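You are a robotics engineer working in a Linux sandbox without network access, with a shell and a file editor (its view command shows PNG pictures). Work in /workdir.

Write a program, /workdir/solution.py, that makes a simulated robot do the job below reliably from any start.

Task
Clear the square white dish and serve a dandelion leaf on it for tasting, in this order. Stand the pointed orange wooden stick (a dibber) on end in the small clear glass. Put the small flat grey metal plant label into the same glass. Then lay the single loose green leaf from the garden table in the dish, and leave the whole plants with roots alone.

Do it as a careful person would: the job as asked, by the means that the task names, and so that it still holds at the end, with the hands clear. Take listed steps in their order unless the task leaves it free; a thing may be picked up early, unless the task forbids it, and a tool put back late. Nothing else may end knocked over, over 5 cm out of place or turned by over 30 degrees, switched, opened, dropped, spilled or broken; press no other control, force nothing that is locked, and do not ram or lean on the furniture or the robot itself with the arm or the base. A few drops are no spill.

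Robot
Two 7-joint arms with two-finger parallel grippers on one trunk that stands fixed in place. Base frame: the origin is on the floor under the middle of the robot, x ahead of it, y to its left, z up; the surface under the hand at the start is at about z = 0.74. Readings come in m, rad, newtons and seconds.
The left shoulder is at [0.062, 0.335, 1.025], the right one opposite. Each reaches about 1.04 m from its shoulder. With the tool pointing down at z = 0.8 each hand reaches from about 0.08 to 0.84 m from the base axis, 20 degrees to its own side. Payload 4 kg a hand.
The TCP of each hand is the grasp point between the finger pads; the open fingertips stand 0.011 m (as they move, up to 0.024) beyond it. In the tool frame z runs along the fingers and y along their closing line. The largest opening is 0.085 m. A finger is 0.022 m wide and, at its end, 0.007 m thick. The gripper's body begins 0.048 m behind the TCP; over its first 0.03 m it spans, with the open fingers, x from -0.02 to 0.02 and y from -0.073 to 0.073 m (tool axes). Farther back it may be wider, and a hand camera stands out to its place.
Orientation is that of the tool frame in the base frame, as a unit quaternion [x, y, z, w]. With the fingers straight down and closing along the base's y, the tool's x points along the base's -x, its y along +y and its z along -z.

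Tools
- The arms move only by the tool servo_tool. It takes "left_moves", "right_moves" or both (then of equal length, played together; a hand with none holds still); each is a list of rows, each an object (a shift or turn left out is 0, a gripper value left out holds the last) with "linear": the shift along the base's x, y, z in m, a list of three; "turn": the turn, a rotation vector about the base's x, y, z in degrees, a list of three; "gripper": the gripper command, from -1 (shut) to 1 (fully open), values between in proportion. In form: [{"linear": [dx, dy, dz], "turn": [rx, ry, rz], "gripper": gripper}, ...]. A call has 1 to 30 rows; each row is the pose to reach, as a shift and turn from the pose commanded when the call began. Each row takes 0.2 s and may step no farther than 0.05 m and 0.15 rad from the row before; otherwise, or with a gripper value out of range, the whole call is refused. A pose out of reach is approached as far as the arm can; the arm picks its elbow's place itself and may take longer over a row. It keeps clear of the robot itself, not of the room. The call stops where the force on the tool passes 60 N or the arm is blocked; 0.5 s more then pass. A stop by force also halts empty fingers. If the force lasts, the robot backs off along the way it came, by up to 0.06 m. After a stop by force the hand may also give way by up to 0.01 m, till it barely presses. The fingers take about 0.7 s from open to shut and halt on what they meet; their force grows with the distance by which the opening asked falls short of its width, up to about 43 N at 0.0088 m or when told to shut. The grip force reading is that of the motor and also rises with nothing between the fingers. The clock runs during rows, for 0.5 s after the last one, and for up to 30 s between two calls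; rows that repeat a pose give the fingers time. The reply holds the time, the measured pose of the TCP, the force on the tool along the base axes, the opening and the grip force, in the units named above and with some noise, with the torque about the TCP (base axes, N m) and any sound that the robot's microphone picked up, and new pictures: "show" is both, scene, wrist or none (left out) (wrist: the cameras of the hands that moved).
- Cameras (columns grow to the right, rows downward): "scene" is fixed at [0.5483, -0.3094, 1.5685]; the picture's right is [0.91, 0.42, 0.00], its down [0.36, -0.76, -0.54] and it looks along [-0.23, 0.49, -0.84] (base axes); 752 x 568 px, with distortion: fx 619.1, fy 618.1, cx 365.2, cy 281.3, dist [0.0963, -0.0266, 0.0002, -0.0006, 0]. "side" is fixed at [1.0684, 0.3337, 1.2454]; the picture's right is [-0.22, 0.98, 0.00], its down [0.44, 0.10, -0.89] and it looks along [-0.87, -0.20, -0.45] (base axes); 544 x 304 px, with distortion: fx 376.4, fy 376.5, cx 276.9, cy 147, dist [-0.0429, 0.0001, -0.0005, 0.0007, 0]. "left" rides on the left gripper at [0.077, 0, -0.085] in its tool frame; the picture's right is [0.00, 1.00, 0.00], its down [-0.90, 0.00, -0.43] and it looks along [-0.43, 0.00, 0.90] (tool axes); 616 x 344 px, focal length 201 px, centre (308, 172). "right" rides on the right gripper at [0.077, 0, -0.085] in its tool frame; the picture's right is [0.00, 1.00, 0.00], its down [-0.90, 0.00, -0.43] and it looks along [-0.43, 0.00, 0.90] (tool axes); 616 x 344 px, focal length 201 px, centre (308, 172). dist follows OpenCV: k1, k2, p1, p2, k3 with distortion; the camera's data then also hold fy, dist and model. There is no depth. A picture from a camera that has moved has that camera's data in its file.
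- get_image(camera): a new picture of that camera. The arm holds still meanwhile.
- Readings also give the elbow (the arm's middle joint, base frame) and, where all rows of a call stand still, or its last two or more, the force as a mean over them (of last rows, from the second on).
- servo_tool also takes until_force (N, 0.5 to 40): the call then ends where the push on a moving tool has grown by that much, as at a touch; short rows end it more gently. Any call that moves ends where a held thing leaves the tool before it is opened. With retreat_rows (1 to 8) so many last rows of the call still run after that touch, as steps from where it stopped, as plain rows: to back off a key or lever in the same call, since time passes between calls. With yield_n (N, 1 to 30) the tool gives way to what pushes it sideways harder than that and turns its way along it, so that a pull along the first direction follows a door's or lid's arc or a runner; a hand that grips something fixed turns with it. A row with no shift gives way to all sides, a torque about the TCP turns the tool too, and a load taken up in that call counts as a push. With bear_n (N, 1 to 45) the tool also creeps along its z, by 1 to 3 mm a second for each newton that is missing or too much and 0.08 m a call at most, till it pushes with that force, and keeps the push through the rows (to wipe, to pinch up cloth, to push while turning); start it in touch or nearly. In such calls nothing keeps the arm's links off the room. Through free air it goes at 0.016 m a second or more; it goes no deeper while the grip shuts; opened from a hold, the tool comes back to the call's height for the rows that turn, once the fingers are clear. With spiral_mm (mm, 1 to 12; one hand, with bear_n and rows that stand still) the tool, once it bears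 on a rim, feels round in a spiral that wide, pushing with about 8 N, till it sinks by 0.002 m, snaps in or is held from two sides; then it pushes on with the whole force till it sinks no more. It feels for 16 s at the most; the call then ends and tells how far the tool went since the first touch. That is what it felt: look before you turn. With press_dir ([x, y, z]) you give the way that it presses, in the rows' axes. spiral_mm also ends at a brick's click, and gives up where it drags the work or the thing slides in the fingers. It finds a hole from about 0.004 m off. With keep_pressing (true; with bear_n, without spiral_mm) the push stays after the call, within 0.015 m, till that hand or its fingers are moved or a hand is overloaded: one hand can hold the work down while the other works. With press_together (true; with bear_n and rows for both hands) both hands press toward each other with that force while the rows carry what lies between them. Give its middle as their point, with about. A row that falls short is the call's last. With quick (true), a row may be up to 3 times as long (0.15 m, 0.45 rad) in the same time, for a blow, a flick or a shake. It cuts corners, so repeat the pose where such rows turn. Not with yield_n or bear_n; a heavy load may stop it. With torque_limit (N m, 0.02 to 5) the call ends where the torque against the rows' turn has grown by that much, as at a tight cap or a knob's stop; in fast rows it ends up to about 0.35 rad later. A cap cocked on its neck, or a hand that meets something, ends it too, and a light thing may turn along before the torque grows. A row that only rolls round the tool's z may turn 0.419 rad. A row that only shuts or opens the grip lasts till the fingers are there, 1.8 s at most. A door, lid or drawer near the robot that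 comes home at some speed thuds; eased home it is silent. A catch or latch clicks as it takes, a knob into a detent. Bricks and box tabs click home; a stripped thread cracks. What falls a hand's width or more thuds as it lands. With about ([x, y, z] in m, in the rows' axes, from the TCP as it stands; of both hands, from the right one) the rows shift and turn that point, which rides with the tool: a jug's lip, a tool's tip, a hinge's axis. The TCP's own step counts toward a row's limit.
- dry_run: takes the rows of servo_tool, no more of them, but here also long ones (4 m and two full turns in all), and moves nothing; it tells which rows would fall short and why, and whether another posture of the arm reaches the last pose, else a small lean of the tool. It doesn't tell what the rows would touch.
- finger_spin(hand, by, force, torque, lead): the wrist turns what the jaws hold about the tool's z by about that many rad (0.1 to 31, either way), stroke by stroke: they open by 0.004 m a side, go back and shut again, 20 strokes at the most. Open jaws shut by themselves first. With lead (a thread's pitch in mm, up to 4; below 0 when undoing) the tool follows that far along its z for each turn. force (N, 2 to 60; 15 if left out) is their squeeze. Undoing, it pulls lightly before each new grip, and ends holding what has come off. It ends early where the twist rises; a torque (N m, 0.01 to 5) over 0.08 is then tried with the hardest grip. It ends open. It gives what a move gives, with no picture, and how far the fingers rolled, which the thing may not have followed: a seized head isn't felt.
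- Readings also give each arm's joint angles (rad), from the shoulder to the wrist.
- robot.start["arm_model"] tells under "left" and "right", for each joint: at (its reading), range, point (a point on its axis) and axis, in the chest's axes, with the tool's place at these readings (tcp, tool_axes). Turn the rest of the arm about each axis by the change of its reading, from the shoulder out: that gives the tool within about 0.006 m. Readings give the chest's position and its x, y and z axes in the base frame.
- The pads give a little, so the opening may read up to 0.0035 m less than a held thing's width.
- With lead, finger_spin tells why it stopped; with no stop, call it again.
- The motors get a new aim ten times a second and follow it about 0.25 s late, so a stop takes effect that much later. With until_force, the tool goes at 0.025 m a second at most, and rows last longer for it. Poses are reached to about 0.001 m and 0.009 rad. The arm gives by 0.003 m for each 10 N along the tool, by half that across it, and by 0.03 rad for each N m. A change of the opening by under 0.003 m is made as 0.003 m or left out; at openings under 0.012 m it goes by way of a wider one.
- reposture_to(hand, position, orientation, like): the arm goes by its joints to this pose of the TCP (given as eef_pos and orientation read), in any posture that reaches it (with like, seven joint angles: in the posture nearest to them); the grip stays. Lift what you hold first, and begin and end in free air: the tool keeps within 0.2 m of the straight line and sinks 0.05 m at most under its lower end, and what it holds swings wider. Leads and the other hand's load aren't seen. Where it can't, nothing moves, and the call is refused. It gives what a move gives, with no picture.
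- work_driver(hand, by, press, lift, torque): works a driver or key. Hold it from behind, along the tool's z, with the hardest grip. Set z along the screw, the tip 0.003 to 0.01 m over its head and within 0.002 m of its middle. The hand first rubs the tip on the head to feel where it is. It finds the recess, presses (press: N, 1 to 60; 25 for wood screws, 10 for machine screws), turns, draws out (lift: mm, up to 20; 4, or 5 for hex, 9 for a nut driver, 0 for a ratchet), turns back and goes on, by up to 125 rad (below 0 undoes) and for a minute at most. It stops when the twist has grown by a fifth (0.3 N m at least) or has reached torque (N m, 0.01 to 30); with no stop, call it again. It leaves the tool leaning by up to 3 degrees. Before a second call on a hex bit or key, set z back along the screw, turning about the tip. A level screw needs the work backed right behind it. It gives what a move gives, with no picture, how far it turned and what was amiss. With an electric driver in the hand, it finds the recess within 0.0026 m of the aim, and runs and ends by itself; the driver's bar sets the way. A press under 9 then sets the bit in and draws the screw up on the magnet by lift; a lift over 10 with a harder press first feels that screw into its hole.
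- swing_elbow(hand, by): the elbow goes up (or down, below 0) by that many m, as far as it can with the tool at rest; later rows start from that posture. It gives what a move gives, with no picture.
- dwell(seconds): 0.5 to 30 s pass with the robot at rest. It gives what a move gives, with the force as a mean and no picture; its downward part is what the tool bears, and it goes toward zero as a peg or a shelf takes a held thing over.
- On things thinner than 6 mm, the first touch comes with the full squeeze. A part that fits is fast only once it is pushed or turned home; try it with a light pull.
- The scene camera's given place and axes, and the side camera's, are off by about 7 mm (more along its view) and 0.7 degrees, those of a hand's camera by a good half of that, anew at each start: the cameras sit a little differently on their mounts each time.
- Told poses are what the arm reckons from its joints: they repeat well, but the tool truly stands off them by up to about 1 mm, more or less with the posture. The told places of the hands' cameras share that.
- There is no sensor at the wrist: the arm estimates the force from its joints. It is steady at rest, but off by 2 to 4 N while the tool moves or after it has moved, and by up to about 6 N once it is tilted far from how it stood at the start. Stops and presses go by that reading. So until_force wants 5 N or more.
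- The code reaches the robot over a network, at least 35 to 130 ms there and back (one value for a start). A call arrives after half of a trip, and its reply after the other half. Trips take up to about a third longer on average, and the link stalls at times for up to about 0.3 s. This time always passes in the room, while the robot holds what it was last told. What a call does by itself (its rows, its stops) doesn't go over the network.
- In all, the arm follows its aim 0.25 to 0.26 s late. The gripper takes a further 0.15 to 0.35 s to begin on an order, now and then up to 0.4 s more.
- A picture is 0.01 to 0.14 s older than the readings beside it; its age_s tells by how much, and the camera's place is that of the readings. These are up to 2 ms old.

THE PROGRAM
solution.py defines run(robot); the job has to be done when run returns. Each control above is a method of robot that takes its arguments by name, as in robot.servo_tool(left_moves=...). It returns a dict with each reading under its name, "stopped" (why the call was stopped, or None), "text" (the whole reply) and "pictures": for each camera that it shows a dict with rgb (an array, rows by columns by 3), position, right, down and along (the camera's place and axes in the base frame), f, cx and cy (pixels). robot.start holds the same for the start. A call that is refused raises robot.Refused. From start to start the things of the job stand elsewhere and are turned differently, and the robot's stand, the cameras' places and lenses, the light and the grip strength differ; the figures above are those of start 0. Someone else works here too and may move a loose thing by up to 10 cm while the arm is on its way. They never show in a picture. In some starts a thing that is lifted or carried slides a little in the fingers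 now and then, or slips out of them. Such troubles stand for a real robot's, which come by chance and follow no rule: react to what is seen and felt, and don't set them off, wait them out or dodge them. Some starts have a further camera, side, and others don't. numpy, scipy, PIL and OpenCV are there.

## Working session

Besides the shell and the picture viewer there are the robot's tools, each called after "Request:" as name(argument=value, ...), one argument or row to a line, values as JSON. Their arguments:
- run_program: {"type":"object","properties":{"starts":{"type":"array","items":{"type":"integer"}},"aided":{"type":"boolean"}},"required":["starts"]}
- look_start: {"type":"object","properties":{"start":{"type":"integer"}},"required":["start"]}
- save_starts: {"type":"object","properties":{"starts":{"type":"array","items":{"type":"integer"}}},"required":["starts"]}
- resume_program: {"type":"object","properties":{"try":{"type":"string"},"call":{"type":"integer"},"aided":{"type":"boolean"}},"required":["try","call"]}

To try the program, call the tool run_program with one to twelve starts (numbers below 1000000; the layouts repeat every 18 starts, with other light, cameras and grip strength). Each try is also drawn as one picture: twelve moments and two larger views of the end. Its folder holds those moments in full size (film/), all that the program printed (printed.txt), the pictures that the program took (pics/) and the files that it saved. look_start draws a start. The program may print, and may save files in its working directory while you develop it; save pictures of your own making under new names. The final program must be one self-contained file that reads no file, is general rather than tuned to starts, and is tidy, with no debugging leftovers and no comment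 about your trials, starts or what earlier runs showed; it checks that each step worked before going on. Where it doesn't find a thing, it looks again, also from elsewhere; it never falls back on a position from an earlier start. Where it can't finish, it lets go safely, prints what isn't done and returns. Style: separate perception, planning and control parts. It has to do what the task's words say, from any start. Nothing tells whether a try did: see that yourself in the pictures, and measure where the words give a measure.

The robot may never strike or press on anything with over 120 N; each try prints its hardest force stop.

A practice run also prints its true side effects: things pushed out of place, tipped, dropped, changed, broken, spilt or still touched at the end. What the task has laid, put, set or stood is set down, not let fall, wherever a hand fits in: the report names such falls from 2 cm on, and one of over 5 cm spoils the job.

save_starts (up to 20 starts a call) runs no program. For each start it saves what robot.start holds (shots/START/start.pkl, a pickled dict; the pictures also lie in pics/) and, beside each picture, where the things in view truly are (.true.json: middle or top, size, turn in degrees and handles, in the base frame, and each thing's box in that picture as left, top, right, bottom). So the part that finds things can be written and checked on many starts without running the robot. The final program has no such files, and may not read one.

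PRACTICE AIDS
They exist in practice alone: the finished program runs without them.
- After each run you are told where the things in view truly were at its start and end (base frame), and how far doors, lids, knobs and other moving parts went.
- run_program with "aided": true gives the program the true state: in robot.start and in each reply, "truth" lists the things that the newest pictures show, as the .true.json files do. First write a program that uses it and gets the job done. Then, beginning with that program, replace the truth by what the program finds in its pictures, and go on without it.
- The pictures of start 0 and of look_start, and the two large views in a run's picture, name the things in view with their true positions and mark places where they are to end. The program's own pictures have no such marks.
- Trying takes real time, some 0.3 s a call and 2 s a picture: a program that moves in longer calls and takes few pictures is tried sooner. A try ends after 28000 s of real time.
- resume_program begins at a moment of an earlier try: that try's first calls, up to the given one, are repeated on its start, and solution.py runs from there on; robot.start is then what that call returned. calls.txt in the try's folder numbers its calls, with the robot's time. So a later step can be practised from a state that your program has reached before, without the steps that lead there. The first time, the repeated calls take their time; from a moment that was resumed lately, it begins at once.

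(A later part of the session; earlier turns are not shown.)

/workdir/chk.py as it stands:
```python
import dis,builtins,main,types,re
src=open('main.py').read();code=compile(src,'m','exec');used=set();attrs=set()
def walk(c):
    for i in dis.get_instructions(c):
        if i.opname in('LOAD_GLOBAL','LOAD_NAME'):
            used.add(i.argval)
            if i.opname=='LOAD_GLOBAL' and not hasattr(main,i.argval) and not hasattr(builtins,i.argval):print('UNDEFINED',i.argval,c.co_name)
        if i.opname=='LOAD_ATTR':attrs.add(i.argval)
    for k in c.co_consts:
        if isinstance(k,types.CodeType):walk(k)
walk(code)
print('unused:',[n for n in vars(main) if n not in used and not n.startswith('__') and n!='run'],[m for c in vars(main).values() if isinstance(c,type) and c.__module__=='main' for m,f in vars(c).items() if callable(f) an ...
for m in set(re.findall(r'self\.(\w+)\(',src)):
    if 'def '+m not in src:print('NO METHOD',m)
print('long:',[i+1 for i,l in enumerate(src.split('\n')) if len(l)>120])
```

```bash
cd /workdir; ls; wc -l src/*.py; cat mk.sh; cat src/z_dev.py
```

```text
cal.pkl
chk.py
dl.py
ed.py
exp1.py
exp10.py
exp11.py
exp2.py
exp3.py
exp4.py
exp5.py
exp6.py
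exp7.py
exp8.py
exp9.py
expc.py
explib.py
gl.pkl
gl.py
grid.py
hv.py
lib0.py
lm.py
m.png
m2.png
main.py
mk.sh
mont.py
o.sh
pics
pr.sh
runs
shots
solution.py
src
src_bak1
start0
summ.py
t1.py
t2.py
t3.py
t4.py
t5.py
t6.py
t7.py
v
zoom.py
  120 src/a1_geom.py
   84 src/a2_things.py
  159 src/b1_camera.py
  379 src/b2_detect.py
  290 src/c_plan.py
   69 src/d_control.py
  441 src/e_job.py
   35 src/survey1.py
   84 src/z_dev.py
 1661 total
cd /workdir; cat src/[a-e]*.py > main.py; cat main.py src/z_dev.py > solution.py; python -c "import solution"; python chk.py


# ---------------- development harness ----------------
import pickle, builtins, time as _time, traceback
_LOG=[];_T={};_OUT=[];_NOW=[0.0,0]
def say(*a):
    _OUT.append('[%5.1f c%d] '%tuple(_NOW)+' '.join(map(str,a)))
def print(*a):
    say('!!',*a);builtins.print('[%.0f]'%_NOW[0],*[str(x)[:90] for x in a])
def _f(v,k=1000,n=1): return '('+','.join(('%.'+str(n)+'f')%(x*k) for x in v)+')'
class _Spy:
    def __init__(s,robot): s._r=robot;s.start=robot.start;s._note('start',{},robot.start)
    def _note(s,name,k,r):
        _LOG.append((name,k,r))
        if name!='start':_NOW[1]+=1
        _NOW[0]=r.get('time',_NOW[0])
        if r.get('pictures'):
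            _T.clear()
            for t in r.get('truth') or []:
                if 'top' not in t:_T[t['name']]=t
        if name=='servo_tool' and 'left_moves' in k and ('until_force' in k or r['stopped'] or 'linear' not in k['left_moves'][0] and 'show' not in k):
            say('   servo',_f(r['left_eef_pos']),'w',r['left_width'],'gf',r['left_grip_force'],'F',r['left_contact_force'],(r['stopped'] or '')[:70])
        if name=='dry_run' and 'short' in r['text']: say('   dry',r['text'][:100])
    def __getattr__(s,name):
        if name=='Refused':return s._r.Refused
        def call(**k):
            r=getattr(s._r,name)(**k);s._note(name,k,r);return r
        return call
def _rod(r): return r and _f(r.centre)+' yaw %.1f el %.1f'%(yaw_of(r.axis),elevation_of(r.axis))
def _tr(n):
    t=_T.get(n)
    return '| T '+_f(t['centre'],n=0)+' %s %s %s'%(t.get('yaw',''),t.get('tilt',''),t.get('top_z','')) if t else ''
def _dev(n,v,h,s):
    t=_T.get(n)
    if not t:return ''
    ax=h.out_of(v.pose).axis
    a=max((sg*direction(t['yaw'],e*t['tilt']) for sg in(1,-1) for e in(1,-1)),key=lambda a:a@ax)
    T=Rod(np.array(t['centre']),a).into(v.pose);e=T.at(s)-h.at(s)
    return 'true end %s mid %s ang %.0f'%(_f(e),_f(T.centre-h.centre),math.degrees(math.acos(min(1,a@ax))))+(' SLID' if np.linalg.norm(e)>0.005 else '')
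def _watch(name,show):
    f=globals()[name]
    def g(*a,**k):
        t=_time.process_time();r=f(*a,**k);say(name,'%.1fs'%(_time.process_time()-t),show(r,*a));return r
    globals()[name]=g
_fo=fit_outline;_C=[0]
def fit_outline(*a,**k):
    r=_fo(*a,**k);_C[0]=round(float(r[1]),2);return r
DN,LN,FN,GN,SN='wooden dibber','zinc plant label','dandelion leaf','small glass','square dish'
_watch('find_lying_dibber',lambda r,*a:f'{_rod(r)} c{_C[0]} {_tr(DN)}')
_watch('find_standing_dibber',lambda r,*a:f'{_rod(r)} c{_C[0]} {_tr(DN)}')
_watch('find_lying_label',lambda r,*a:f'{_rod(r)} c{_C[0]} {_tr(LN)}')
_watch('find_leaf',lambda r,*a:f'{_rod(r)} {_tr(FN)}')
_watch('find_dish',lambda r,*a:f'{r and _f(r.centre)} {r and round(r.yaw%90,1)} c{_C[0]} {_tr(SN)}')
_watch('find_obstacles',lambda r,*a:[_f(c.centre[:2],n=0) for c in r])
_watch('glass_candidates',lambda r,*a:f'{[(_f(c[:2]),round(s,2)) for c,s in r]} {_tr(GN)}')
for _n in ('label_in_glass','leaf_in_fingers','leaf_in_dish'): _watch(_n,lambda r,*a:f'{round(float(r),2)} {_tr(LN)}')
_watch('calibrate',lambda r,*a:f'{_f(r.shift)} {_f(r.twist,57.3,2)}')
for _n in ('dibber_grasps','dibber_stands','label_drags','label_grasps','label_drops','leaf_grasps','leaf_lays'):
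    _watch(_n,lambda r,*a:len(r))
def _pose(p): return _f(p.pos)+' h%.0f z%s'%(p.heading(),_f(p.rot[:,2],1,2))
_ff=Job.approach
def _ff2(s,plans,what,width=None):
    a=_ff(s,plans,what,width);p=a[min(2 if len(a)==4 else 1,len(a)-1)]
    say('chose',what,_pose(p),'room %.1f'%(1000*s.world.hand_room([p],round(width or s.hand.width,3))));return a
Job.approach=_ff2
def _inhand(s,tag):
    if s.load and len(s.load.points)==21 and s.robot.start.get('truth'):
        P=s.load.points;h=Rod(P[10],unit(P[20]-P[0]));L=np.linalg.norm(P[20]-P[0])
        say('inhand',tag,'dibber' if L>0.1 else 'label',_dev(DN if L>0.1 else LN,s.view() if tag=='rel' else s.last_view,h,-L/2))
_hg=Job.hover_over_glass
def _hg2(s,*a):
    r=_hg(s,*a);_inhand(s,'hover');return r
Job.hover_over_glass=_hg2
_rl=Job.release
def _rl2(s,w):
    _inhand(s,'rel');_rl(s,w)
Job.release=_rl2
_run=run
def run(robot):
    try: _run(_Spy(robot))
    except Exception:
        say(traceback.format_exc());raise
    finally:
        open('out.txt','w').write('\n'.join(_OUT)+'\n');pickle.dump(_LOG,open('log.pkl','wb'))
```

```bash
cd /workdir; cat src/e_job.py
```

```text
# ======================================================================================
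# The job
# ======================================================================================

RIGHT_SHOULDER, RIGHT_REST = np.array([0.062, -0.335, 1.025]), np.array([0.27, -0.58, 1.08])
EASY_POSTURE = [0.4, 0.1, 0.0, 1.7, 0.0, 1.3, -0.3]
SURVEY = [(75, -10, (0.45, -0.17, 1.06)), (130, -15, (0.42, 0.00, 1.02)), (180, 15, (0.55, 0.12, 1.09)),
          (180, -8, (0.43, 0.25, 1.05)), (230, -20, (0.53, 0.42, 1.07)), (285, -10, (0.52, 0.28, 1.03))]
SWEEP = [(x, y) for x, ys in ((0.38, (-0.25, -0.05, 0.15, 0.35)), (0.56, (0.4, 0.2, 0.0, -0.2))) for y in ys]
LABEL_HELD = 0.0085   # the least opening at which the label is still between the fingers
ATTEMPTS = 6


class Setback(Exception):
    """A step did not work out; the job looks again and goes on from what it sees."""


@dataclass
class Load:
    """What the hand carries."""
    points: np.ndarray   # in the tool frame
    source: Pose         # where it was taken
    least_width: float   # the fingers are empty when they read less


class Job:
    def __init__(self, robot):
        self.robot = robot
        self.hand = Hand(robot, "left")
        self.calibration = Calibration(np.zeros(3), np.zeros(3), np.ones(3))
        self.world = World([])
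        self.load = None
        self.last_view = None
        self.seen = {}   # where each thing was last seen
        self.lean = 180.0           # the way in which the dibber is stood to lean
        self.glass_views = []       # of the glass with the dibber alone in it
        self.label_is_out = True    # as far as is known
        self.leaf_laid = False

    # ---- Getting about ----

    def body(self, width=None):
        points = hand_points(round(max(width or 0, self.hand.width), 3))
        return np.vstack([points, self.load.points]) if self.load else points

    def carry_out(self, path, **options):
        stopped = self.hand.move(path, **options)
        if stopped:
            raise Setback("a move was cut short: " + stopped)

    def feel(self, path, step=0.003):
        """Go slowly along the path; True if the hand touched something on the way."""
        stopped = self.hand.move(path, step=step, until_force=5)
        if stopped and "force" not in stopped:
            raise Setback("a move was cut short: " + stopped)
        return bool(stopped)

    def travel(self, goal, width=None, then=()):
        """Take a clear route to the pose, if the arm can also go on through `then`; tells whether it did."""
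        hand = self.hand
        for path in itertools.islice(routes(self.world, hand.pose, hand.heading, goal, self.body(width)), 0, 4, 3):
            if hand.reaches(path + list(then)):
                self.carry_out(path, width=width)
                return True
        return False

    def approach(self, plans, what, width=None):
        """Travel to the first pose of the best plan whose poses are all in reach."""
        for poses in itertools.islice(plans, 25):
            if self.travel(poses[0], width, poses[1:]):
                return poses
        raise Setback("there is no clear way to " + what)

    def set_fingers_down(self, pose):
        self.carry_out([pose.shifted(0.02 * UP), pose.shifted(0.005 * UP)], step=0.02)
        self.feel([pose.shifted(-0.005 * UP)], 0.001)
        self.hand.press(0.001)

    def take_up(self, points, least_width):
        self.load = Load(points, self.hand.pose, least_width)
        self.check_load()

    def check_load(self):
        if self.hand.width < self.load.least_width:
            raise Setback("the fingers are empty")

    def release(self, width):
        self.load = None
        self.hand.grip(width)

    def let_go(self):
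        """Put back what the hand may still hold, and rise clear."""
        hand, load = self.hand, self.load
        if load and hand.width > load.least_width:
            with contextlib.suppress(Setback):
                if not hand.pose.near(load.source, 0.03, 5):
                    self.travel(load.source.shifted(0.03 * UP))
                self.feel([Pose(at_height(hand.pose.pos, load.source.pos[2]), hand.pose.rot)])
        self.release(hand.width + 0.008)
        hand.move([hand.pose.shifted(0.04 * UP)], step=0.015)

    # ---- Looking ----

    def view(self):
        picture = self.hand.picture()
        self.last_view = View(picture, self.hand.pose, self.hand.width, self.calibration)
        return self.last_view

    def look_at(self, point, heading=None, distance=0.21, slant=5.0):
        heading = self.hand.heading if heading is None else heading
        width = None if self.load else FULL_OPENING
        if self.load:
            point = point + 0.06 * direction(heading + 90)   # to see past it
        self.approach(([pose] for pose in viewpoints(self.world, point, heading, distance, slant, self.body(width))),
                      "a viewpoint", width)
        return self.view()

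    def search(self, name, find, places=(), heading=None, distance=0.22):
        """Look for a thing where it was, at other likely places, then all over; find(view, grid) tells it."""
        last = self.seen.get(name)
        likely = ([last.centre] if last else []) + list(places)
        for index, place in enumerate(likely + SWEEP):
            point = at_height(place, TABLE)
            try:
                view = self.look_at(point, heading, distance if index < len(likely) else 0.28)
                found = find(view, Grid(point[:2], 0.2, 0.0015))
                if found and flat_distance(found.centre, point) > 0.05:
                    view = self.look_at(at_height(found.centre, TABLE), heading, distance)
                    found = find(view, Grid(found.centre[:2], 0.14, 0.0015))
            except Setback:
                found = None
            if self.load:
                self.check_load()
            if found:
                self.seen[name] = found
                return found
        raise Setback(f"the {name} is nowhere to be seen")

    def close_in(self, name, find, plan, width):
        """Hover over a thing and look again, until the hand is at the start of a grasp that plan() still gives."""
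        grasps = plan(self.world, self.seen[name])
        for _ in range(4):
            self.approach(([grasp.hover, grasp.pose] for grasp in grasps), "the " + name, width)
            found = find(self.view(), Grid(self.seen[name].centre[:2], 0.2, 0.0015))
            if not found:
                break
            self.seen[name] = found
            grasps = plan(self.world, found)
            for grasp in grasps:
                if grasp.hover.near(self.hand.pose, 0.008, 6):
                    return grasp
        raise Setback(f"the {name} is no longer where it was")

    def survey(self):
        """Look over the table, calibrate the camera on it, and find the things."""
        hand, world = self.hand, self.world
        views = [self.view()]
        if abs(hand.joints[0]) > 1.5:   # with its shoulder wound back the arm reaches few poses
            hand.reposture(Pose(at_height(HUB, TABLE + 0.3), tool(180)), EASY_POSTURE)
        for heading, tilt, lens in SURVEY if hand.heading < 180 else SURVEY[::-1]:
            if self.travel(placing(tool(heading, tilt), LENS, lens), FULL_OPENING):
                views.append(self.view())
        self.calibration = calibrate(views, self.calibration)
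        world.top = find_table(views)
        world.dish = self.seen["dish"] = find_dish(views)
        world.obstacles = find_obstacles(views, world.top, world.dish)
        if not world.dish:
            self.locate_dish()
        self.seen["dibber"] = find_lying_dibber(views, WORK_AREA, world.dish)
        self.seen["leaf"] = find_leaf(views, WORK_AREA)
        places = glass_candidates(views, Grid((0.5, 0.15), (0.3, 0.45), 0.0015), world.obstacles, 3)
        self.locate_glass([centre for centre, _ in places], 180)

    # ---- Dish and glass ----

    def locate_dish(self):
        self.world.dish = self.search("dish", lambda view, grid: find_dish([view], grid))
        return self.world.dish

    def track_dish(self, view):
        dish = find_dish([view], Grid(self.world.dish.centre[:2], 0.2, 0.002))
        if dish:
            self.world.dish = self.seen["dish"] = dish
        return dish

    def glass_in(self, view, grid):
        """The glass as the view shows it; a fainter rim will do where it is expected."""
        (centre, score), = glass_candidates([view], grid, self.world.obstacles, 1)
        expected = self.world.glass and flat_distance(centre, self.world.glass.centre) < 0.008
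        return Column(centre, GLASS_RADIUS, GLASS_RIM) if score > (0.38 if expected else 0.56) else None

    def locate_glass(self, places=(), heading=None, distance=0.22):
        """Find the glass from above; tells whether it is where it was."""
        world, before = self.world, self.world.glass
        world.glass = self.search("glass", self.glass_in, places, heading, distance)
        if world.standing:
            world.standing.centre += world.glass.centre - before.centre
        return before and flat_distance(before.centre, world.glass.centre) < 0.004

    def hover_over_glass(self, plan, held):
        """Bring the held thing to the start of a way into the glass, afresh if the glass has moved."""
        world, confirmed = self.world, False
        for _ in range(4):
            poses = self.approach(plan(world, held, self.hand.heading), "the glass")
            glass = self.glass_in(self.view(), Grid(world.glass.centre[:2], 0.14, 0.001))
            self.check_load()
            if confirmed or glass and flat_distance(glass.centre, world.glass.centre) < 0.004:
                return poses
            confirmed = self.locate_glass(distance=0.27)
        raise Setback("the glass does not stay where it is seen")

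    def inspect_glass(self):
        """Look at the glass from above and from two sides, and note how the dibber stands in it."""
        world = self.world
        self.locate_glass(heading=self.lean, distance=0.27)
        views = [self.last_view]
        for side in (-45, 45):
            views.append(self.look_at(world.glass.centre + 0.04 * UP, self.lean + side, 0.22, 25))
        world.standing = find_standing_dibber(views, world.glass)
        return views

    # ---- The dibber ----

    def find_dibber(self, view, grid):
        self.track_dish(view)
        return find_lying_dibber([view], grid, self.world.dish)

    def grasp_dibber(self, plan):
        hand = self.hand
        grasp = self.close_in("dibber", self.find_dibber, plan, DIBBER_OPENING)
        self.carry_out([grasp.pose.backed(0.025)], step=0.015)
        self.feel([grasp.pose])
        hand.grip(0.0)
        held = centred(grasp.thing.into(hand.pose))
        self.take_up(rod_points(held, DIBBER_LENGTH), 0.005)
        if hand.width > 0.021 or not hand.pose.near(grasp.pose, 0.005, 3):
            raise Setback("the fingers do not sit well on the dibber")
        self.carry_out([hand.pose.shifted(0.05 * UP)], step=0.015)
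        return grasp, held

    def perch_dibber(self):
        """Move the dibber from where the fingers cannot get at its shaft."""
        grasp, _ = self.grasp_dibber(dibber_holds)
        over, lay = self.approach(dibber_perches(self.world, grasp), "the dish's rim")
        self.feel([lay])
        self.release(DIBBER_OPENING)
        self.carry_out([over], step=0.015)

    def pick_dibber(self):
        world = self.world
        for _ in range(2):
            last = self.seen.get("dibber")
            dibber = self.search("dibber", self.find_dibber, [world.dish.centre, world.glass.centre],
                                 last and yaw_of(last.axis) % 360)
            if any(self.hand.reaches([grasp.hover, grasp.pose]) for grasp in dibber_grasps(world, dibber)[:12]):
                break
            self.perch_dibber()
        return self.grasp_dibber(dibber_grasps)[1]

    def stand_dibber(self):
        held = self.pick_dibber()
        _, inside, stand, clear = self.hover_over_glass(dibber_stands, held)
        self.lean = stand.heading()
        if self.feel([inside], 0.005):
            raise Setback("the dibber meets something on its way into the glass")
        if not self.feel([stand.shifted(0.01 * UP), stand.shifted(-0.007 * UP)], 0.0015):
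            raise Setback("the dibber does not meet the glass's floor")
        self.world.standing = held.out_of(self.hand.pose)
        self.release(0.03)
        self.carry_out([clear], step=0.015)

    def dibber_is_in(self):
        self.glass_views = self.inspect_glass()
        return bool(self.world.standing)

    # ---- The label ----

    def find_label(self, view, grid):
        world = self.world
        self.track_dish(view)
        return find_lying_label(view, grid, world.top, world.dish, world.obstacles + [world.glass])

    def squeeze_label(self):
        """Close on the label's edges, no harder than it takes to hold it; tells whether they are caught."""
        hand = self.hand
        for width in (0.007, 0.0035):
            hand.grip(width)
            if hand.squeeze > 9.5 or hand.width < LABEL_HELD:
                break
        return LABEL_HELD < hand.width < 0.012

    def drag_label(self):
        """Draw the label away from what leaves the fingers no room beside it."""
        hand = self.hand
        _, press, goal = self.approach(label_drags(self.world, self.seen["label"]), "the label", 0.0)
        self.set_fingers_down(press)
        self.carry_out([hand.pose.shifted(goal.pos - press.pos - 0.001 * UP)], step=0.004)
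        self.carry_out([hand.pose.shifted(0.04 * UP)], step=0.015)

    def perch_label(self):
        """Pinch the flat label by its edges and lay it across the dish's rim."""
        hand, world = self.hand, self.world
        grasp = self.close_in("label", self.find_label, label_pinches, LABEL_OPENING)
        label, perch = grasp.thing, label_perches(world, grasp.thing)[0]
        self.set_fingers_down(grasp.pose)
        if not self.squeeze_label():
            raise Setback("the fingers do not catch the label's edges")
        self.take_up(rod_points(label.into(hand.pose), LABEL_LENGTH), LABEL_HELD)
        level = Rod(at_height(perch.centre, TABLE + DISH_RIM + 0.005), direction(yaw_of(perch.axis)))
        over = carried(hand.pose, label, level)
        self.carry_out([hand.pose.shifted(0.004 * UP), Pose(at_height(hand.pose.pos, over.pos[2]), hand.pose.rot)],
                       step=0.008)
        if world.dish.outside(label.centre) > 0 or abs(over.heading() - hand.heading) > 30:
            self.carry_out([hand.pose.shifted(0.025 * UP)], step=0.012)
            self.approach([[over.shifted(0.025 * UP), over]], "the dish's rim")
        self.carry_out([over], step=0.012)
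        self.release(0.02)
        self.carry_out([hand.pose.shifted(0.04 * UP)], step=0.015)

    def pick_label(self):
        """Take the label by a raised end; a flat one is first laid across the rim."""
        hand, world = self.hand, self.world
        for _ in range(5):
            self.label_is_out = False
            label = self.search("label", self.find_label, [world.dish.centre, world.glass.centre], 170)
            self.label_is_out = True
            flat = abs(elevation_of(label.axis)) < 8
            if not flat and label_grasps(world, label):
                break
            if flat and label_pinches(world, label):
                self.perch_label()
            else:
                self.drag_label()
        grasp = self.close_in("label", self.find_label, label_grasps, 0.02)
        self.carry_out([grasp.pose.backed(0.02)], step=0.015)
        self.feel([grasp.pose])
        if not self.squeeze_label():
            raise Setback("the fingers miss the label's raised end")
        held = centred(grasp.thing.into(hand.pose))
        self.take_up(rod_points(held, LABEL_LENGTH), LABEL_HELD)
        self.carry_out([hand.pose.shifted(0.04 * UP)], step=0.012)
        self.check_load()
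        return held

    def put_label(self):
        if not self.world.standing:
            raise Setback("the dibber is not seen standing in the glass")
        over, drop = self.hover_over_glass(label_drops, self.pick_label())
        if self.feel([drop], 0.004) and not self.hand.pose.near(drop, 0.015, 5):
            raise Setback("the label meets something on its way into the glass")
        self.label_is_out = False
        self.release(LABEL_OPENING)
        self.carry_out([over], step=0.012)

    def label_is_in(self):
        """The label shows in the glass; edge on it shows faintly, which will do if it lies nowhere else."""
        world = self.world
        views = self.inspect_glass()
        clarity = label_in_glass(views, self.glass_views, world.glass)
        if not world.standing or clarity < (0.3 if self.label_is_out else 0.08):
            return False
        return clarity > 0.3 or not self.find_label(views[0], Grid(world.glass.centre[:2], 0.2, 0.0015))

    # ---- The leaf ----

    def find_leaf(self, view, grid):
        return find_leaf([view], grid)

    def pick_leaf(self):
        hand = self.hand
        self.search("leaf", self.find_leaf, [self.world.dish.centre], 150, 0.25)
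        grasp = self.close_in("leaf", self.find_leaf, leaf_grasps, LEAF_OPENING)
        self.set_fingers_down(grasp.pose)
        hand.grip(0.0)
        self.take_up(np.linspace([0, 0, FINGER_TIP], [0.1, 0, 0.07], 12), 0.0003)
        self.carry_out([hand.pose.shifted(0.07 * UP)], step=0.012)
        self.check_leaf()

    def check_leaf(self):
        if not leaf_in_fingers(self.view()):
            self.load = None
            raise Setback("the leaf is not in the fingers")

    def lay_leaf(self):
        hand, world = self.hand, self.world
        self.leaf_laid = False
        self.pick_leaf()
        for _ in range(4):
            over, lay = self.approach(leaf_lays(world, hand.heading), "the dish")
            self.check_leaf()
            planned = world.dish
            dish = self.track_dish(self.last_view) or self.locate_dish()
            if flat_distance(dish.centre, planned.centre) < 0.005 and hand.pose.near(over, 0.005, 3):
                break
        else:
            raise Setback("the dish does not stay where it is seen")
        self.carry_out([lay.shifted(0.012 * UP)], step=0.012)
        self.feel([lay])
        self.seen["leaf"], self.leaf_laid = None, True
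        self.release(0.02)
        self.carry_out([over], step=0.012)

    def leaf_is_in(self):
        dish = self.locate_dish()
        return self.leaf_laid and leaf_in_dish(self.last_view, dish)

    # ---- The whole ----

    def attempt(self, action):
        """Run an action; after a setback, let go safely and return None."""
        try:
            return action()
        except (Setback, self.robot.Refused) as setback:
            print(setback)
            self.let_go()
            return None

    def accomplish(self, step, check):
        for _ in range(ATTEMPTS):
            self.attempt(step)
            if self.attempt(check):
                return True
        return False

    def run(self):
        steps = [("stand the dibber in the glass", self.stand_dibber, self.dibber_is_in),
                 ("put the label into the glass", self.put_label, self.label_is_in),
                 ("lay the leaf in the dish", self.lay_leaf, self.leaf_is_in)]
        Hand(self.robot, "right").swing_aside(RIGHT_SHOULDER, RIGHT_REST)
        done = 0
        if self.accomplish(self.survey, lambda: self.world.glass):
            while done < len(steps) and self.accomplish(*steps[done][1:]):
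                done += 1
        self.hand.move([Pose(at_height(self.hand.pose.pos, TABLE + 0.25), self.hand.pose.rot)])
        print("Not done: " + "; ".join(name for name, _, _ in steps[done:]) if steps[done:] else "The job is done.")


def run(robot):
    Job(robot).run()
```

```bash
cd /workdir; cat src/a1_geom.py src/a2_things.py src/d_control.py
```

```text
"""Clear the dish (dibber, then label, into the glass) and serve the loose leaf on it.

The left hand does the job and its camera does the looking.  Parts: geometry, perception,
planning, control, and the job itself.  Lengths are in metres, angles in degrees.
"""
import contextlib
import copy
import functools
import itertools
import math
from dataclasses import dataclass

import cv2
import numpy as np
from scipy import ndimage, optimize
from scipy.spatial.transform import Rotation

# ======================================================================================
# Geometry
# ======================================================================================

UP = np.array([0.0, 0.0, 1.0])


def unit(v):
    v = np.asarray(v, float)
    return v / np.maximum(np.linalg.norm(v, axis=-1, keepdims=True), 1e-12)


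def direction(yaw, elevation=0.0):
    a, e = math.radians(yaw), math.radians(elevation)
    return np.array([math.cos(a) * math.cos(e), math.sin(a) * math.cos(e), math.sin(e)])


def yaw_of(v):
    return math.degrees(math.atan2(v[1], v[0]))


def elevation_of(v):
    return math.degrees(math.atan2(v[2], math.hypot(v[0], v[1])))


def wrap(angle, period=360.0):
    return (angle + period / 2) % period - period / 2


def turn(axis, angle):
    return Rotation.from_rotvec(unit(axis) * math.radians(angle)).as_matrix()


def turn_onto(a, b):
    """The smallest rotation that takes direction a to direction b."""
    return Rotation.align_vectors([b], [a])[0].as_matrix()


def at_height(p, z):
    return np.array([p[0], p[1], z], float)


def flat_distance(a, b):
    return math.hypot(a[0] - b[0], a[1] - b[1])


def tool(heading, tilt=0.0):
    """Tool axes with the camera looking toward `heading`; `tilt` points the fingers that way."""
    return turn(UP, heading) @ turn([0, 1, 0], 180.0 - tilt)


@dataclass
class Pose:
    pos: np.ndarray
    rot: np.ndarray

    def to_base(self, points):
        return np.asarray(points) @ self.rot.T + self.pos

    def to_tool(self, points):
        return (np.asarray(points) - self.pos) @ self.rot

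    def shifted(self, shift):
        return Pose(self.pos + shift, self.rot)

    def backed(self, distance):
        return self.shifted(-distance * self.rot[:, 2])

    def near(self, other, distance, angle):
        swing = Rotation.from_matrix(self.rot @ other.rot.T).magnitude()
        return np.linalg.norm(self.pos - other.pos) < distance and swing < math.radians(angle)

    def heading(self, near=180.0):
        """The tool's twist about the vertical, counted in the turn that lies nearest to `near`."""
        q = Rotation.from_matrix(self.rot @ tool(0).T).as_quat()
        return near + wrap(2 * math.degrees(math.atan2(q[2], q[3])) - near)


def placing(rot, tool_point, target):
    """The pose with axes `rot` that puts a point given in the tool frame at `target`."""
    return Pose(np.asarray(target, float) - rot @ np.asarray(tool_point, float), rot)


def interpolate(poses, heading, step, turn_step):
    """Poses along a path, at most a step apart, without the first.

    `heading` is that of the first pose as the wrist is wound; larger turns go by way of the
    heading 180, which is the middle of the wrist's range.
    """
    out = []
    for a, b in zip(poses, poses[1:]):
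        goal = b.heading(near=heading)
        if abs(goal - heading) > 10 and abs(goal - 180) > 180:
            goal = b.heading()
        leans = [Rotation.from_matrix(tool(h).T @ p.rot).as_rotvec() for h, p in ((heading, a), (goal, b))]
        sweep = abs(goal - heading) + math.degrees(np.linalg.norm(leans[1] - leans[0]))
        count = max(1, math.ceil(np.linalg.norm(b.pos - a.pos) / step), math.ceil(sweep / turn_step))
        for t in np.arange(1, count + 1) / count:
            lean = Rotation.from_rotvec(leans[0] + t * (leans[1] - leans[0])).as_matrix()
            out.append(Pose(a.pos + t * (b.pos - a.pos), tool(heading + t * (goal - heading)) @ lean))
        heading = goal
    return out


# ---- The things, with their sizes; heights count from the table ----

TABLE, TABLE_RADIUS = 0.74, 0.70
DISH_HALF, DISH_CORNER, DISH_RIM, DISH_FLOOR = 0.0625, 0.018, 0.016, 0.0057
GLASS_RADIUS, GLASS_RIM, GLASS_FLOOR = 0.027, 0.058, 0.009
DIBBER_LENGTH = 0.127
DIBBER_PROFILE = 0.001 * np.array([[0, 2, 4, 8, 14, 22, 30, 40, 50, 55, 60, 80, 100, 118, 124, 127],
                                   [0, 4.7, 6.2, 7.8, 8.8, 9.2, 9, 7.7, 6.3, 7.7, 7.2, 6.8, 5.6, 4.3, 2.8, 0]])
DIBBER_BALANCE = -0.010   # its centre of gravity lies toward the handle
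LABEL_LENGTH, LABEL_WIDTH = 0.058, 0.010
LEAF_LENGTH = 0.137
LEAF_GRIP = 0.044    # how far from its middle, toward the stem's end, the leaf is held


def dibber_radius(offset):
    """The dibber's radius at a distance from its middle toward its tip."""
    return np.interp(offset + DIBBER_LENGTH / 2, *DIBBER_PROFILE)


@dataclass
class Rod:
    """A long thing: its middle and its direction (for dibber and leaf, toward the tip)."""
    centre: np.ndarray
    axis: np.ndarray

    def at(self, offset):
        return self.centre + np.multiply.outer(offset, self.axis)

    def into(self, pose):
        return Rod(pose.to_tool(self.centre), self.axis @ pose.rot)

    def out_of(self, pose):
        return Rod(pose.to_base(self.centre), pose.rot @ self.axis)

    def reversed(self):
        return Rod(self.centre, -self.axis)


def centred(held):
    """A thing in the tool frame once the pads have closed on it."""
    return Rod(held.centre * [1, 0, 1], unit(held.axis * [1, 0, 1]))


def carried(pose, before, after):
    """The pose that goes along with a thing as it shifts, turns about the vertical and tips."""
    swing = turn(UP, yaw_of(after.axis) - yaw_of(before.axis))
    swing = turn_onto(swing @ before.axis, after.axis) @ swing
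    return Pose(after.centre + swing @ (pose.pos - before.centre), swing @ pose.rot)


@dataclass
class Dish:
    centre: np.ndarray   # on the table
    yaw: float

    def outside(self, points):
        """How far points lie beyond the rim, seen from above; negative inside."""
        local = np.abs((np.asarray(points) - self.centre) @ turn(UP, self.yaw))[..., :2]
        local -= DISH_HALF - DISH_CORNER
        return np.linalg.norm(np.maximum(local, 0), axis=-1) + np.minimum(local.max(-1), 0) - DISH_CORNER

    def surface(self, points):
        """The height of the dish, or else of the table, under the points."""
        return self.centre[2] + np.interp(self.outside(points), [-0.0095, -0.004, -0.001, 0.0],
                                          [DISH_FLOOR, DISH_RIM, DISH_RIM, 0.0])


@dataclass
class Column:
    """An upright round thing."""
    centre: np.ndarray   # on the table
    radius: float
    height: float

    def covers(self, points, margin=0.0):
        return np.linalg.norm(points[..., :2] - self.centre[:2], axis=-1) < self.radius + margin

    def distance(self, points, hollow=False):
        local = points - self.centre
        out = np.hypot(local[..., 0], local[..., 1]) - self.radius
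        out, above = (np.abs(out) - 0.001 if hollow else out), local[..., 2] - self.height
        return np.hypot(np.maximum(out, 0), np.maximum(above, 0)) + np.minimum(np.maximum(out, above), 0)


# ======================================================================================
# Control
# ======================================================================================

class Hand:
    """One arm: moves it along poses and keeps its newest readings."""

    def __init__(self, robot, side):
        self.robot, self.side = robot, side
        self.read(robot.start)

    def read(self, reply):
        self.reply = reply
        self.pose = Pose(np.array(reply[self.side + "_eef_pos"], float),
                         Rotation.from_quat(reply[self.side + "_orientation"]).as_matrix())
        self.width = reply[self.side + "_width"]
        self.squeeze = reply[self.side + "_grip_force"]
        self.joints = reply[self.side + "_joint angles"]
        self.heading = self.pose.heading(near=180 - math.degrees(self.joints[6]))

    def rows(self, poses):
        return [{"linear": (p.pos - self.pose.pos).tolist(),
                 "turn": Rotation.from_matrix(p.rot @ self.pose.rot.T).as_rotvec(degrees=True).tolist()}
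                for p in poses]

    def servo(self, rows, **options):
        self.read(self.robot.servo_tool(**{self.side + "_moves": rows}, **options))
        return self.reply["stopped"]

    def reaches(self, path):
        rows = self.rows(interpolate([self.pose] + path, self.heading, 0.5, 45))
        return "fall short" not in self.robot.dry_run(**{self.side + "_moves": rows})["text"]

    def move(self, path, step=0.04, turn_step=7.5, width=None, **options):
        """Follow the path; returns why the hand was stopped, or None."""
        poses = interpolate([self.pose] + path, self.heading, step, turn_step)
        poses.append(poses[-1])
        for first in range(0, len(poses), 22):
            rows = self.rows(poses[first:first + 22])
            if width is not None:
                rows[0]["gripper"] = 2 * width / FULL_OPENING - 1
            stopped = self.servo(rows, **options)
            if stopped:
                return stopped
        return None

    def grip(self, width, rows=4):
        return self.servo([{"gripper": min(2 * width / FULL_OPENING - 1, 1.0)}] * rows)

    def press(self, depth):
        self.servo([{"linear": [0.0, 0.0, -depth]}] * 2)

    def picture(self):
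        self.servo([{}], show="wrist")
        return self.reply["pictures"][self.side]

    def reposture(self, pose, joints):
        self.read(self.robot.reposture_to(hand=self.side, position=pose.pos.tolist(), like=joints,
                                          orientation=Rotation.from_matrix(pose.rot).as_quat().tolist()))

    def swing_aside(self, shoulder, goal):
        """Swing the arm about its shoulder, which leaves the wrist as it is."""
        sweep = yaw_of(goal - shoulder) - yaw_of(self.pose.pos - shoulder)
        start = self.pose
        poses = [Pose(start.pos + t * (goal - start.pos), turn(UP, t * sweep) @ start.rot)
                 for t in np.linspace(0, 1, 21)[1:]]
        self.servo(self.rows(poses))
```

```bash
cd /workdir; cat src/c_plan.py
```

```text
# ======================================================================================
# Planning
# ======================================================================================

HUB = np.array([0.42, 0.15, 0.0])   # the middle of the area that the hand works in
DIBBER_OPENING, LABEL_OPENING, LEAF_OPENING = 0.026, 0.015, 0.030


@functools.lru_cache(maxsize=None)
def hand_points(width, fingers_only=False):
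    """Points on the hand's surface in the tool frame, densest on the fingers."""
    points = []
    for box in gripper_boxes(width) + WRIST_BOXES:
        finger = box[2][1] > 0
        if finger or not fingers_only:
            pitch = 0.005 if finger else 0.015
            axes = [np.linspace(low, high, math.ceil((high - low) / pitch) + 1) for low, high in box]
            lattice = np.stack(np.meshgrid(*axes, indexing="ij"), -1)
            skin = np.ones(lattice.shape[:3], bool)
            skin[1:-1, 1:-1, 1:-1] = False
            points.append(lattice[skin])
    return np.vstack(points)


def rod_points(rod, length):
    return rod.at(np.linspace(-0.5, 0.5, 21) * length)


@dataclass
class World:
    """What is known of the table top."""
    obstacles: list
    top: Column = None
    dish: Dish = None
    glass: Column = None
    standing: Rod = None   # the dibber, once it is in the glass

    def room(self, points):
        """The least distance of the points from the things that stand on the table."""
        gaps = [column.distance(points).min() for column in self.obstacles]
        if self.glass:
            gaps.append(self.glass.distance(points, hollow=True).min())
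        if self.standing:
            along = np.clip((points - self.standing.centre) @ self.standing.axis, -0.058, 0.058)
            gaps.append((np.linalg.norm(points - self.standing.at(along), axis=-1) - dibber_radius(along)).min())
        return min(gaps, default=1.0)

    def headroom(self, points):
        """The least height of the points above dish and table."""
        return (points[..., 2] - (self.dish.surface(points) if self.dish else TABLE)).min()

    def hand_room(self, poses, width):
        return min(self.room(pose.to_base(hand_points(width))) for pose in poses)


@dataclass
class Grasp:
    hover: Pose   # from here the hand goes straight in
    pose: Pose
    thing: Rod


def awkwardness(pose):
    """A small cost for headings near the ends of the wrist's range."""
    return max(abs(pose.heading() - 180) - 120, 0) / 60


def ranked(options):
    """The plans of (merit, plan) pairs, best first."""
    return [plan for _, plan in sorted(options, key=lambda option: -option[0])]


def routes(world, start, heading, goal, body):
    """Clear paths for the body (points in the tool frame): up, across and down, the lowest first."""
    for detour in (False, True):
        for lift in (0.0, 0.02, 0.04, 0.06, 0.09, 0.12, 0.16):
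            z = max(start.pos[2], goal.pos[2]) + lift
            path = [Pose(at_height(start.pos, z), start.rot), Pose(at_height(goal.pos, z), goal.rot)]
            if detour:
                path.insert(1, Pose(at_height(HUB, z), tool(180)))
            swept = np.vstack([pose.to_base(body) for pose in interpolate(path, heading, 0.02, 10)])
            if world.room(swept) > 0.018 and swept[:, 2].min() > TABLE + 0.035:
                yield path + [goal]


def viewpoints(world, point, heading, distance, slant, body):
    """Poses from which the camera sees the point, from about `heading` and `slant` off the vertical."""
    for further, swing in itertools.product((0, 0.04, 0.09), (0, -30, 30, -60, 60, -100, 100, 180)):
        for tilt in (slant - 15, slant + 3):
            lens = point - (distance + further) * direction(heading + swing, slant - 90)
            pose = placing(tool(heading + swing, tilt), LENS, lens)
            if awkwardness(pose) < 0.6 and world.room(pose.to_base(body)) > 0.025:
                yield pose


def dibber_grasps(world, dibber, offsets=(0.016, 0.022, 0.028, 0.034, 0.039), tilts=(-32, -22, -12)):
    """Grasps of the shaft, with the camera on the handle's side, as deep as the ground allows."""
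    options = []
    fingers = np.vstack([hand_points(DIBBER_OPENING, True), hand_points(0.015, True)])
    for offset, tilt, roll in itertools.product(offsets, tilts, range(-24, 25, 8)):
        rot = turn(dibber.axis, roll) @ tool(yaw_of(dibber.axis), tilt + elevation_of(dibber.axis))
        pose = placing(rot, [0, 0, FINGER_TIP - 0.008], dibber.at(offset))
        lacking = max(0.0005 - world.headroom(pose.to_base(fingers)), 0.0)
        pose = pose.shifted(lacking * UP)
        bite = dibber.at(offset)[2] - pose.to_base(low_edge(tilt))[2]
        room = world.hand_room([pose, pose.backed(0.03), pose.shifted(0.04 * UP)], DIBBER_OPENING)
        if bite > 0.0033 and room > 0.002:
            cost = 0.3 * abs(offset - np.mean(offsets)) + 4e-4 * abs(tilt - tilts[0]) + 1e-4 * abs(roll) + lacking
            options.append((min(room, 0.012) - cost, Grasp(pose.backed(0.05), pose, dibber)))
    return ranked(options)


def dibber_holds(world, dibber):
    """Grasps anywhere along the dibber, good enough to move it to a better place."""
    return dibber_grasps(world, dibber, np.arange(-0.052, 0.053, 0.013), (0, -20, 20, 35))


def dibber_perches(world, grasp):
    """Ways to lay the grasped dibber across the dish's rim, where its shaft is free."""
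    options = []
    for side, swing, out in itertools.product(range(4), (0, -20, 20), (0.035, 0.050)):
        yaw = world.dish.yaw + 90 * side + swing
        perch = resting_dibber(*(world.dish.centre + out * direction(yaw))[:2], yaw, world.dish)
        pose = carried(grasp.pose, grasp.thing, perch)
        lacking = max(0.001 - world.headroom(pose.to_base(hand_points(DIBBER_OPENING, True))), 0.002)
        poses = [pose.shifted(0.05 * UP), pose.shifted(lacking * UP)]
        if lacking < 0.01 and world.hand_room(poses, DIBBER_OPENING) > 0.005 and dibber_grasps(world, perch):
            options.append((-lacking - 1e-4 * abs(pose.heading() - grasp.pose.heading()), poses))
    return ranked(options)


def dibber_stand(world, held, heading):
    """Poses that stand the held dibber on its handle in the glass, at the side that it is to lean to.

    They are: over the glass's middle, inside it, on its floor, and backed off after letting go.
    """
    rot = turn_onto(tool(heading, 50) @ held.axis, direction(heading, 81)) @ tool(heading, 50)
    middle = placing(rot, held.at(0.008 - DIBBER_LENGTH / 2), world.glass.centre + (GLASS_FLOOR + 0.008) * UP)
    stand = middle.shifted(0.007 * direction(heading))
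    return [middle.shifted(0.075 * UP), middle.shifted(0.022 * UP), stand, stand.backed(0.05)]


def dibber_stands(world, held, present):
    """The ways to do that, preferring room for the hand, a lean away from the dish and little turning."""
    options = []
    for heading in range(15, 360, 15):
        poses = dibber_stand(world, held, heading)
        stand = poses[2]
        beside = World(world.obstacles).hand_room(poses[2:], 0.03)
        headroom = world.headroom(stand.to_base(hand_points(0.03)))
        if world.hand_room(poses[2:], 0.03) > 0.001 and beside > 0.008 and headroom > 0.015:
            away = min(flat_distance(stand.to_base(held.at(DIBBER_LENGTH / 2)), world.dish.centre), 0.26)
            cost = 1e-4 * abs(heading - present) + 0.02 * awkwardness(stand)
            options.append((min(beside, 0.03) + 0.4 * away - cost, poses))
    return ranked(options)


def label_pinches(world, label):
    """Grasps that set the fingers' low corners on the ground on both sides of one end of the flat label."""
    options = []
    for rod in (label, label.reversed()):
        perches = label_perches(world, rod)
        for tilt, offset in itertools.product((-15, -11, -20), (0.020, 0.014, 0.008)):
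            corner = at_height(rod.at(offset), label.centre[2] - 0.001)
            pose = placing(tool(yaw_of(rod.axis), tilt), low_edge(tilt), corner)
            room = world.hand_room([pose, pose.shifted(0.03 * UP)], LABEL_OPENING)
            if perches and room > 0.002 and world.headroom(pose.to_base(hand_points(LABEL_OPENING, True))) > -0.0005:
                cost = (2e-4 * abs(tilt + 15) + 0.3 * abs(offset - 0.02) + 0.01 * awkwardness(pose)
                        + 1e-4 * abs(wrap(yaw_of(perches[0].axis) - yaw_of(rod.axis))))
                options.append((min(room, 0.01) - cost, Grasp(pose.shifted(0.04 * UP), pose, rod)))
    return ranked(options)


def label_drags(world, label):
    """Ways to draw the label, under the shut fingers' low edge, to where it can be pinched."""
    options = []
    label = label if label.axis[2] > 0 else label.reversed()
    points = rod_points(label, LABEL_LENGTH)
    offsets = (0.0, -0.012, 0.012) if label.axis[2] < 0.05 else (-0.02,)
    for yaw, distance in itertools.product(range(0, 360, 30), (0.016, 0.032)):
        shift = distance * direction(yaw)
        goal = resting_label(*(label.centre + shift)[:2], yaw_of(label.axis), world.dish)
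        level = abs(goal.axis[2]) < 0.02 and abs(goal.centre[2] - points[0, 2]) < 0.003
        way = np.vstack([points + shift / 2, points + shift])
        if not (level and world.headroom(way) > -0.001 and world.room(way) > 0.005 and label_pinches(world, goal)):
            continue
        space = min(world.room(points + shift), np.abs(world.dish.outside(points + shift)).min(), 0.04)
        for offset, swing, tilt in itertools.product(offsets, range(0, 360, 45), (-15, 15, -32, 32)):
            press = placing(tool(yaw_of(label.axis) + swing, tilt), low_edge(tilt), label.at(offset))
            poses = [press.shifted(0.04 * UP), press, press.shifted(shift)]
            if world.headroom(press.to_base(hand_points(0.0, True))) > 0 and world.hand_room(poses, 0.0) > 0.003:
                cost = (0.3 * distance + 0.5 * abs(offset) + 1e-4 * abs(swing % 180 - 90) + 2e-4 * abs(tilt)
                        + 0.01 * awkwardness(press))
                options.append((space - cost, poses))
    return ranked(options)


def label_perches(world, label):
    """Places across the dish's rim where the label's held end overhangs and can be gripped deeply."""
    options = []
    for side, aside in itertools.product(range(4), (-0.025, -0.012, 0.0, 0.012, 0.025)):
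        yaw = world.dish.yaw + 90 * side
        x, y, _ = world.dish.centre + 0.0465 * direction(yaw) + aside * direction(yaw + 90)
        perch = resting_label(x, y, yaw, world.dish)
        room = world.hand_room([label_grasp(perch, -30, 0)], 0.02)
        if room > 0.004:
            cost = 0.1 * flat_distance(perch.centre, label.centre) + 2e-4 * abs(wrap(yaw - yaw_of(label.axis)))
            options.append((min(room, 0.015) - cost - 0.01 * awkwardness(label_grasp(perch, -30, 0)), perch))
    return ranked(options)


def label_grasp(label, tilt, roll, reach=0.023):
    rot = turn(label.axis, roll) @ tool(yaw_of(label.axis), tilt)
    return placing(rot, low_edge(tilt), label.at(reach) - 0.007 * UP)


def label_grasps(world, label):
    """Deep grasps of the label's raised end."""
    options = []
    label = label if label.axis[2] > 0 else label.reversed()
    for tilt, roll, reach in itertools.product((-30, -22, -14, -38), (0, -10, 10), (0.023, 0.025, 0.027)):
        pose = label_grasp(label, tilt, roll, reach)
        room = world.hand_room([pose, pose.backed(0.025)], 0.02)
        headroom = world.headroom(pose.to_base(hand_points(0.02, True)))
        if room > 0.002 and headroom > -0.001:
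            cost = 2e-4 * abs(tilt + 30) + 3e-4 * abs(roll) + 0.5 * (reach - 0.023)
            options.append((min(room, 0.01) + 2 * min(headroom, 0.001) - cost,
                            Grasp(pose.backed(0.04), pose, label)))
    return ranked(options)


def label_drops(world, held, present):
    """Ways to put the held label's free end as low into the glass as the fingers and the dibber allow.

    Each is a pose over the glass and a pose in which to let go.
    """
    options = []
    floor = world.glass.centre + GLASS_FLOOR * UP
    lean = yaw_of(world.standing.at(-0.01) - floor)
    edges = np.vstack([rod_points(held, LABEL_LENGTH) + [0, side, 0] for side in (-0.005, 0.005)])
    near = np.vstack([hand_points(LABEL_OPENING, True), edges])
    for swing, rise, back, share in itertools.product(range(-90, 91, 15), (70, 77, 84), (0.010, 0.014), (0.5, 1)):
        heading = lean + swing
        rot = turn_onto(tool(heading, 25) @ held.axis, direction(heading, rise)) @ tool(heading, 25)
        foot = floor - back * direction(lean + share * swing)
        way = direction(heading + 180, 84)
        landing = world.room(placing(rot, held.at(-LABEL_LENGTH / 2), foot).to_base(edges))
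        for height in np.arange(0.003, 0.032, 0.003):
            pose = placing(rot, held.at(-LABEL_LENGTH / 2), foot + height * UP)
            tight = world.room(np.vstack([pose.shifted(lift * way).to_base(near) for lift in (0, 0.02, 0.04)]))
            if tight > 0.002:
                poses = [pose.shifted(0.06 * way), pose]
                wide = World(world.obstacles).hand_room(poses, LABEL_OPENING)
                if wide > 0.008 and world.hand_room(poses, LABEL_OPENING) > 0.002:
                    merit = (3 * min(tight, 0.005) + 2 * min(landing, 0.003) + 0.3 * min(wide, 0.02) - 0.6 * height
                             - 2e-5 * abs(pose.heading() - present) - 0.005 * awkwardness(pose))
                    options.append((merit, poses))
                if tight > 0.005:
                    break
    return ranked(options)


def leaf_grasps(world, leaf):
    """Pinches of the stem from above, with the camera over the blade."""
    options = []
    for offset, swing in itertools.product((0.0, 0.012, 0.025, 0.045), (0, -15, 15, -30, 30)):
        grip = leaf.at(offset - LEAF_GRIP)
        pose = placing(tool(yaw_of(-leaf.axis) + swing), [0, 0, FINGER_TIP], grip)
        pose = pose.backed(-world.headroom(pose.to_base(hand_points(LEAF_OPENING, True))))
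        room = world.hand_room([pose, pose.shifted(0.04 * UP)], LEAF_OPENING)
        uneven = pose.pos[2] - FINGER_TIP - world.dish.surface(grip)
        if room > 0.003 and uneven < 0.002:
            options.append((min(room, 0.012) - 0.25 * offset - 2e-4 * abs(swing),
                            Grasp(pose.shifted(0.085 * UP), pose, leaf)))
    return ranked(options)


def leaf_lays(world, present):
    """Poses that bring the leaf down along a diagonal of the dish, leaning back to lift the drooping blade."""
    options = []
    for corner, tilt, back in itertools.product(range(4), (-22, -12, 0), (0.043, 0.035)):
        yaw = world.dish.yaw + 45 + 90 * corner
        grip = world.dish.centre + (DISH_FLOOR + 0.011) * UP + back * direction(yaw)
        pose = placing(tool(yaw, tilt), [0, 0, FINGER_TIP], grip)
        room = world.hand_room([pose, pose.shifted(0.04 * UP)], 0.02)
        if room > 0.004:
            cost = 3e-4 * (tilt + 22) - 0.3 * back + 3e-5 * abs(pose.heading() - present) + 0.01 * awkwardness(pose)
            options.append((min(room, 0.02) - cost, [pose.shifted(0.07 * UP), pose]))
    return ranked(options)
```

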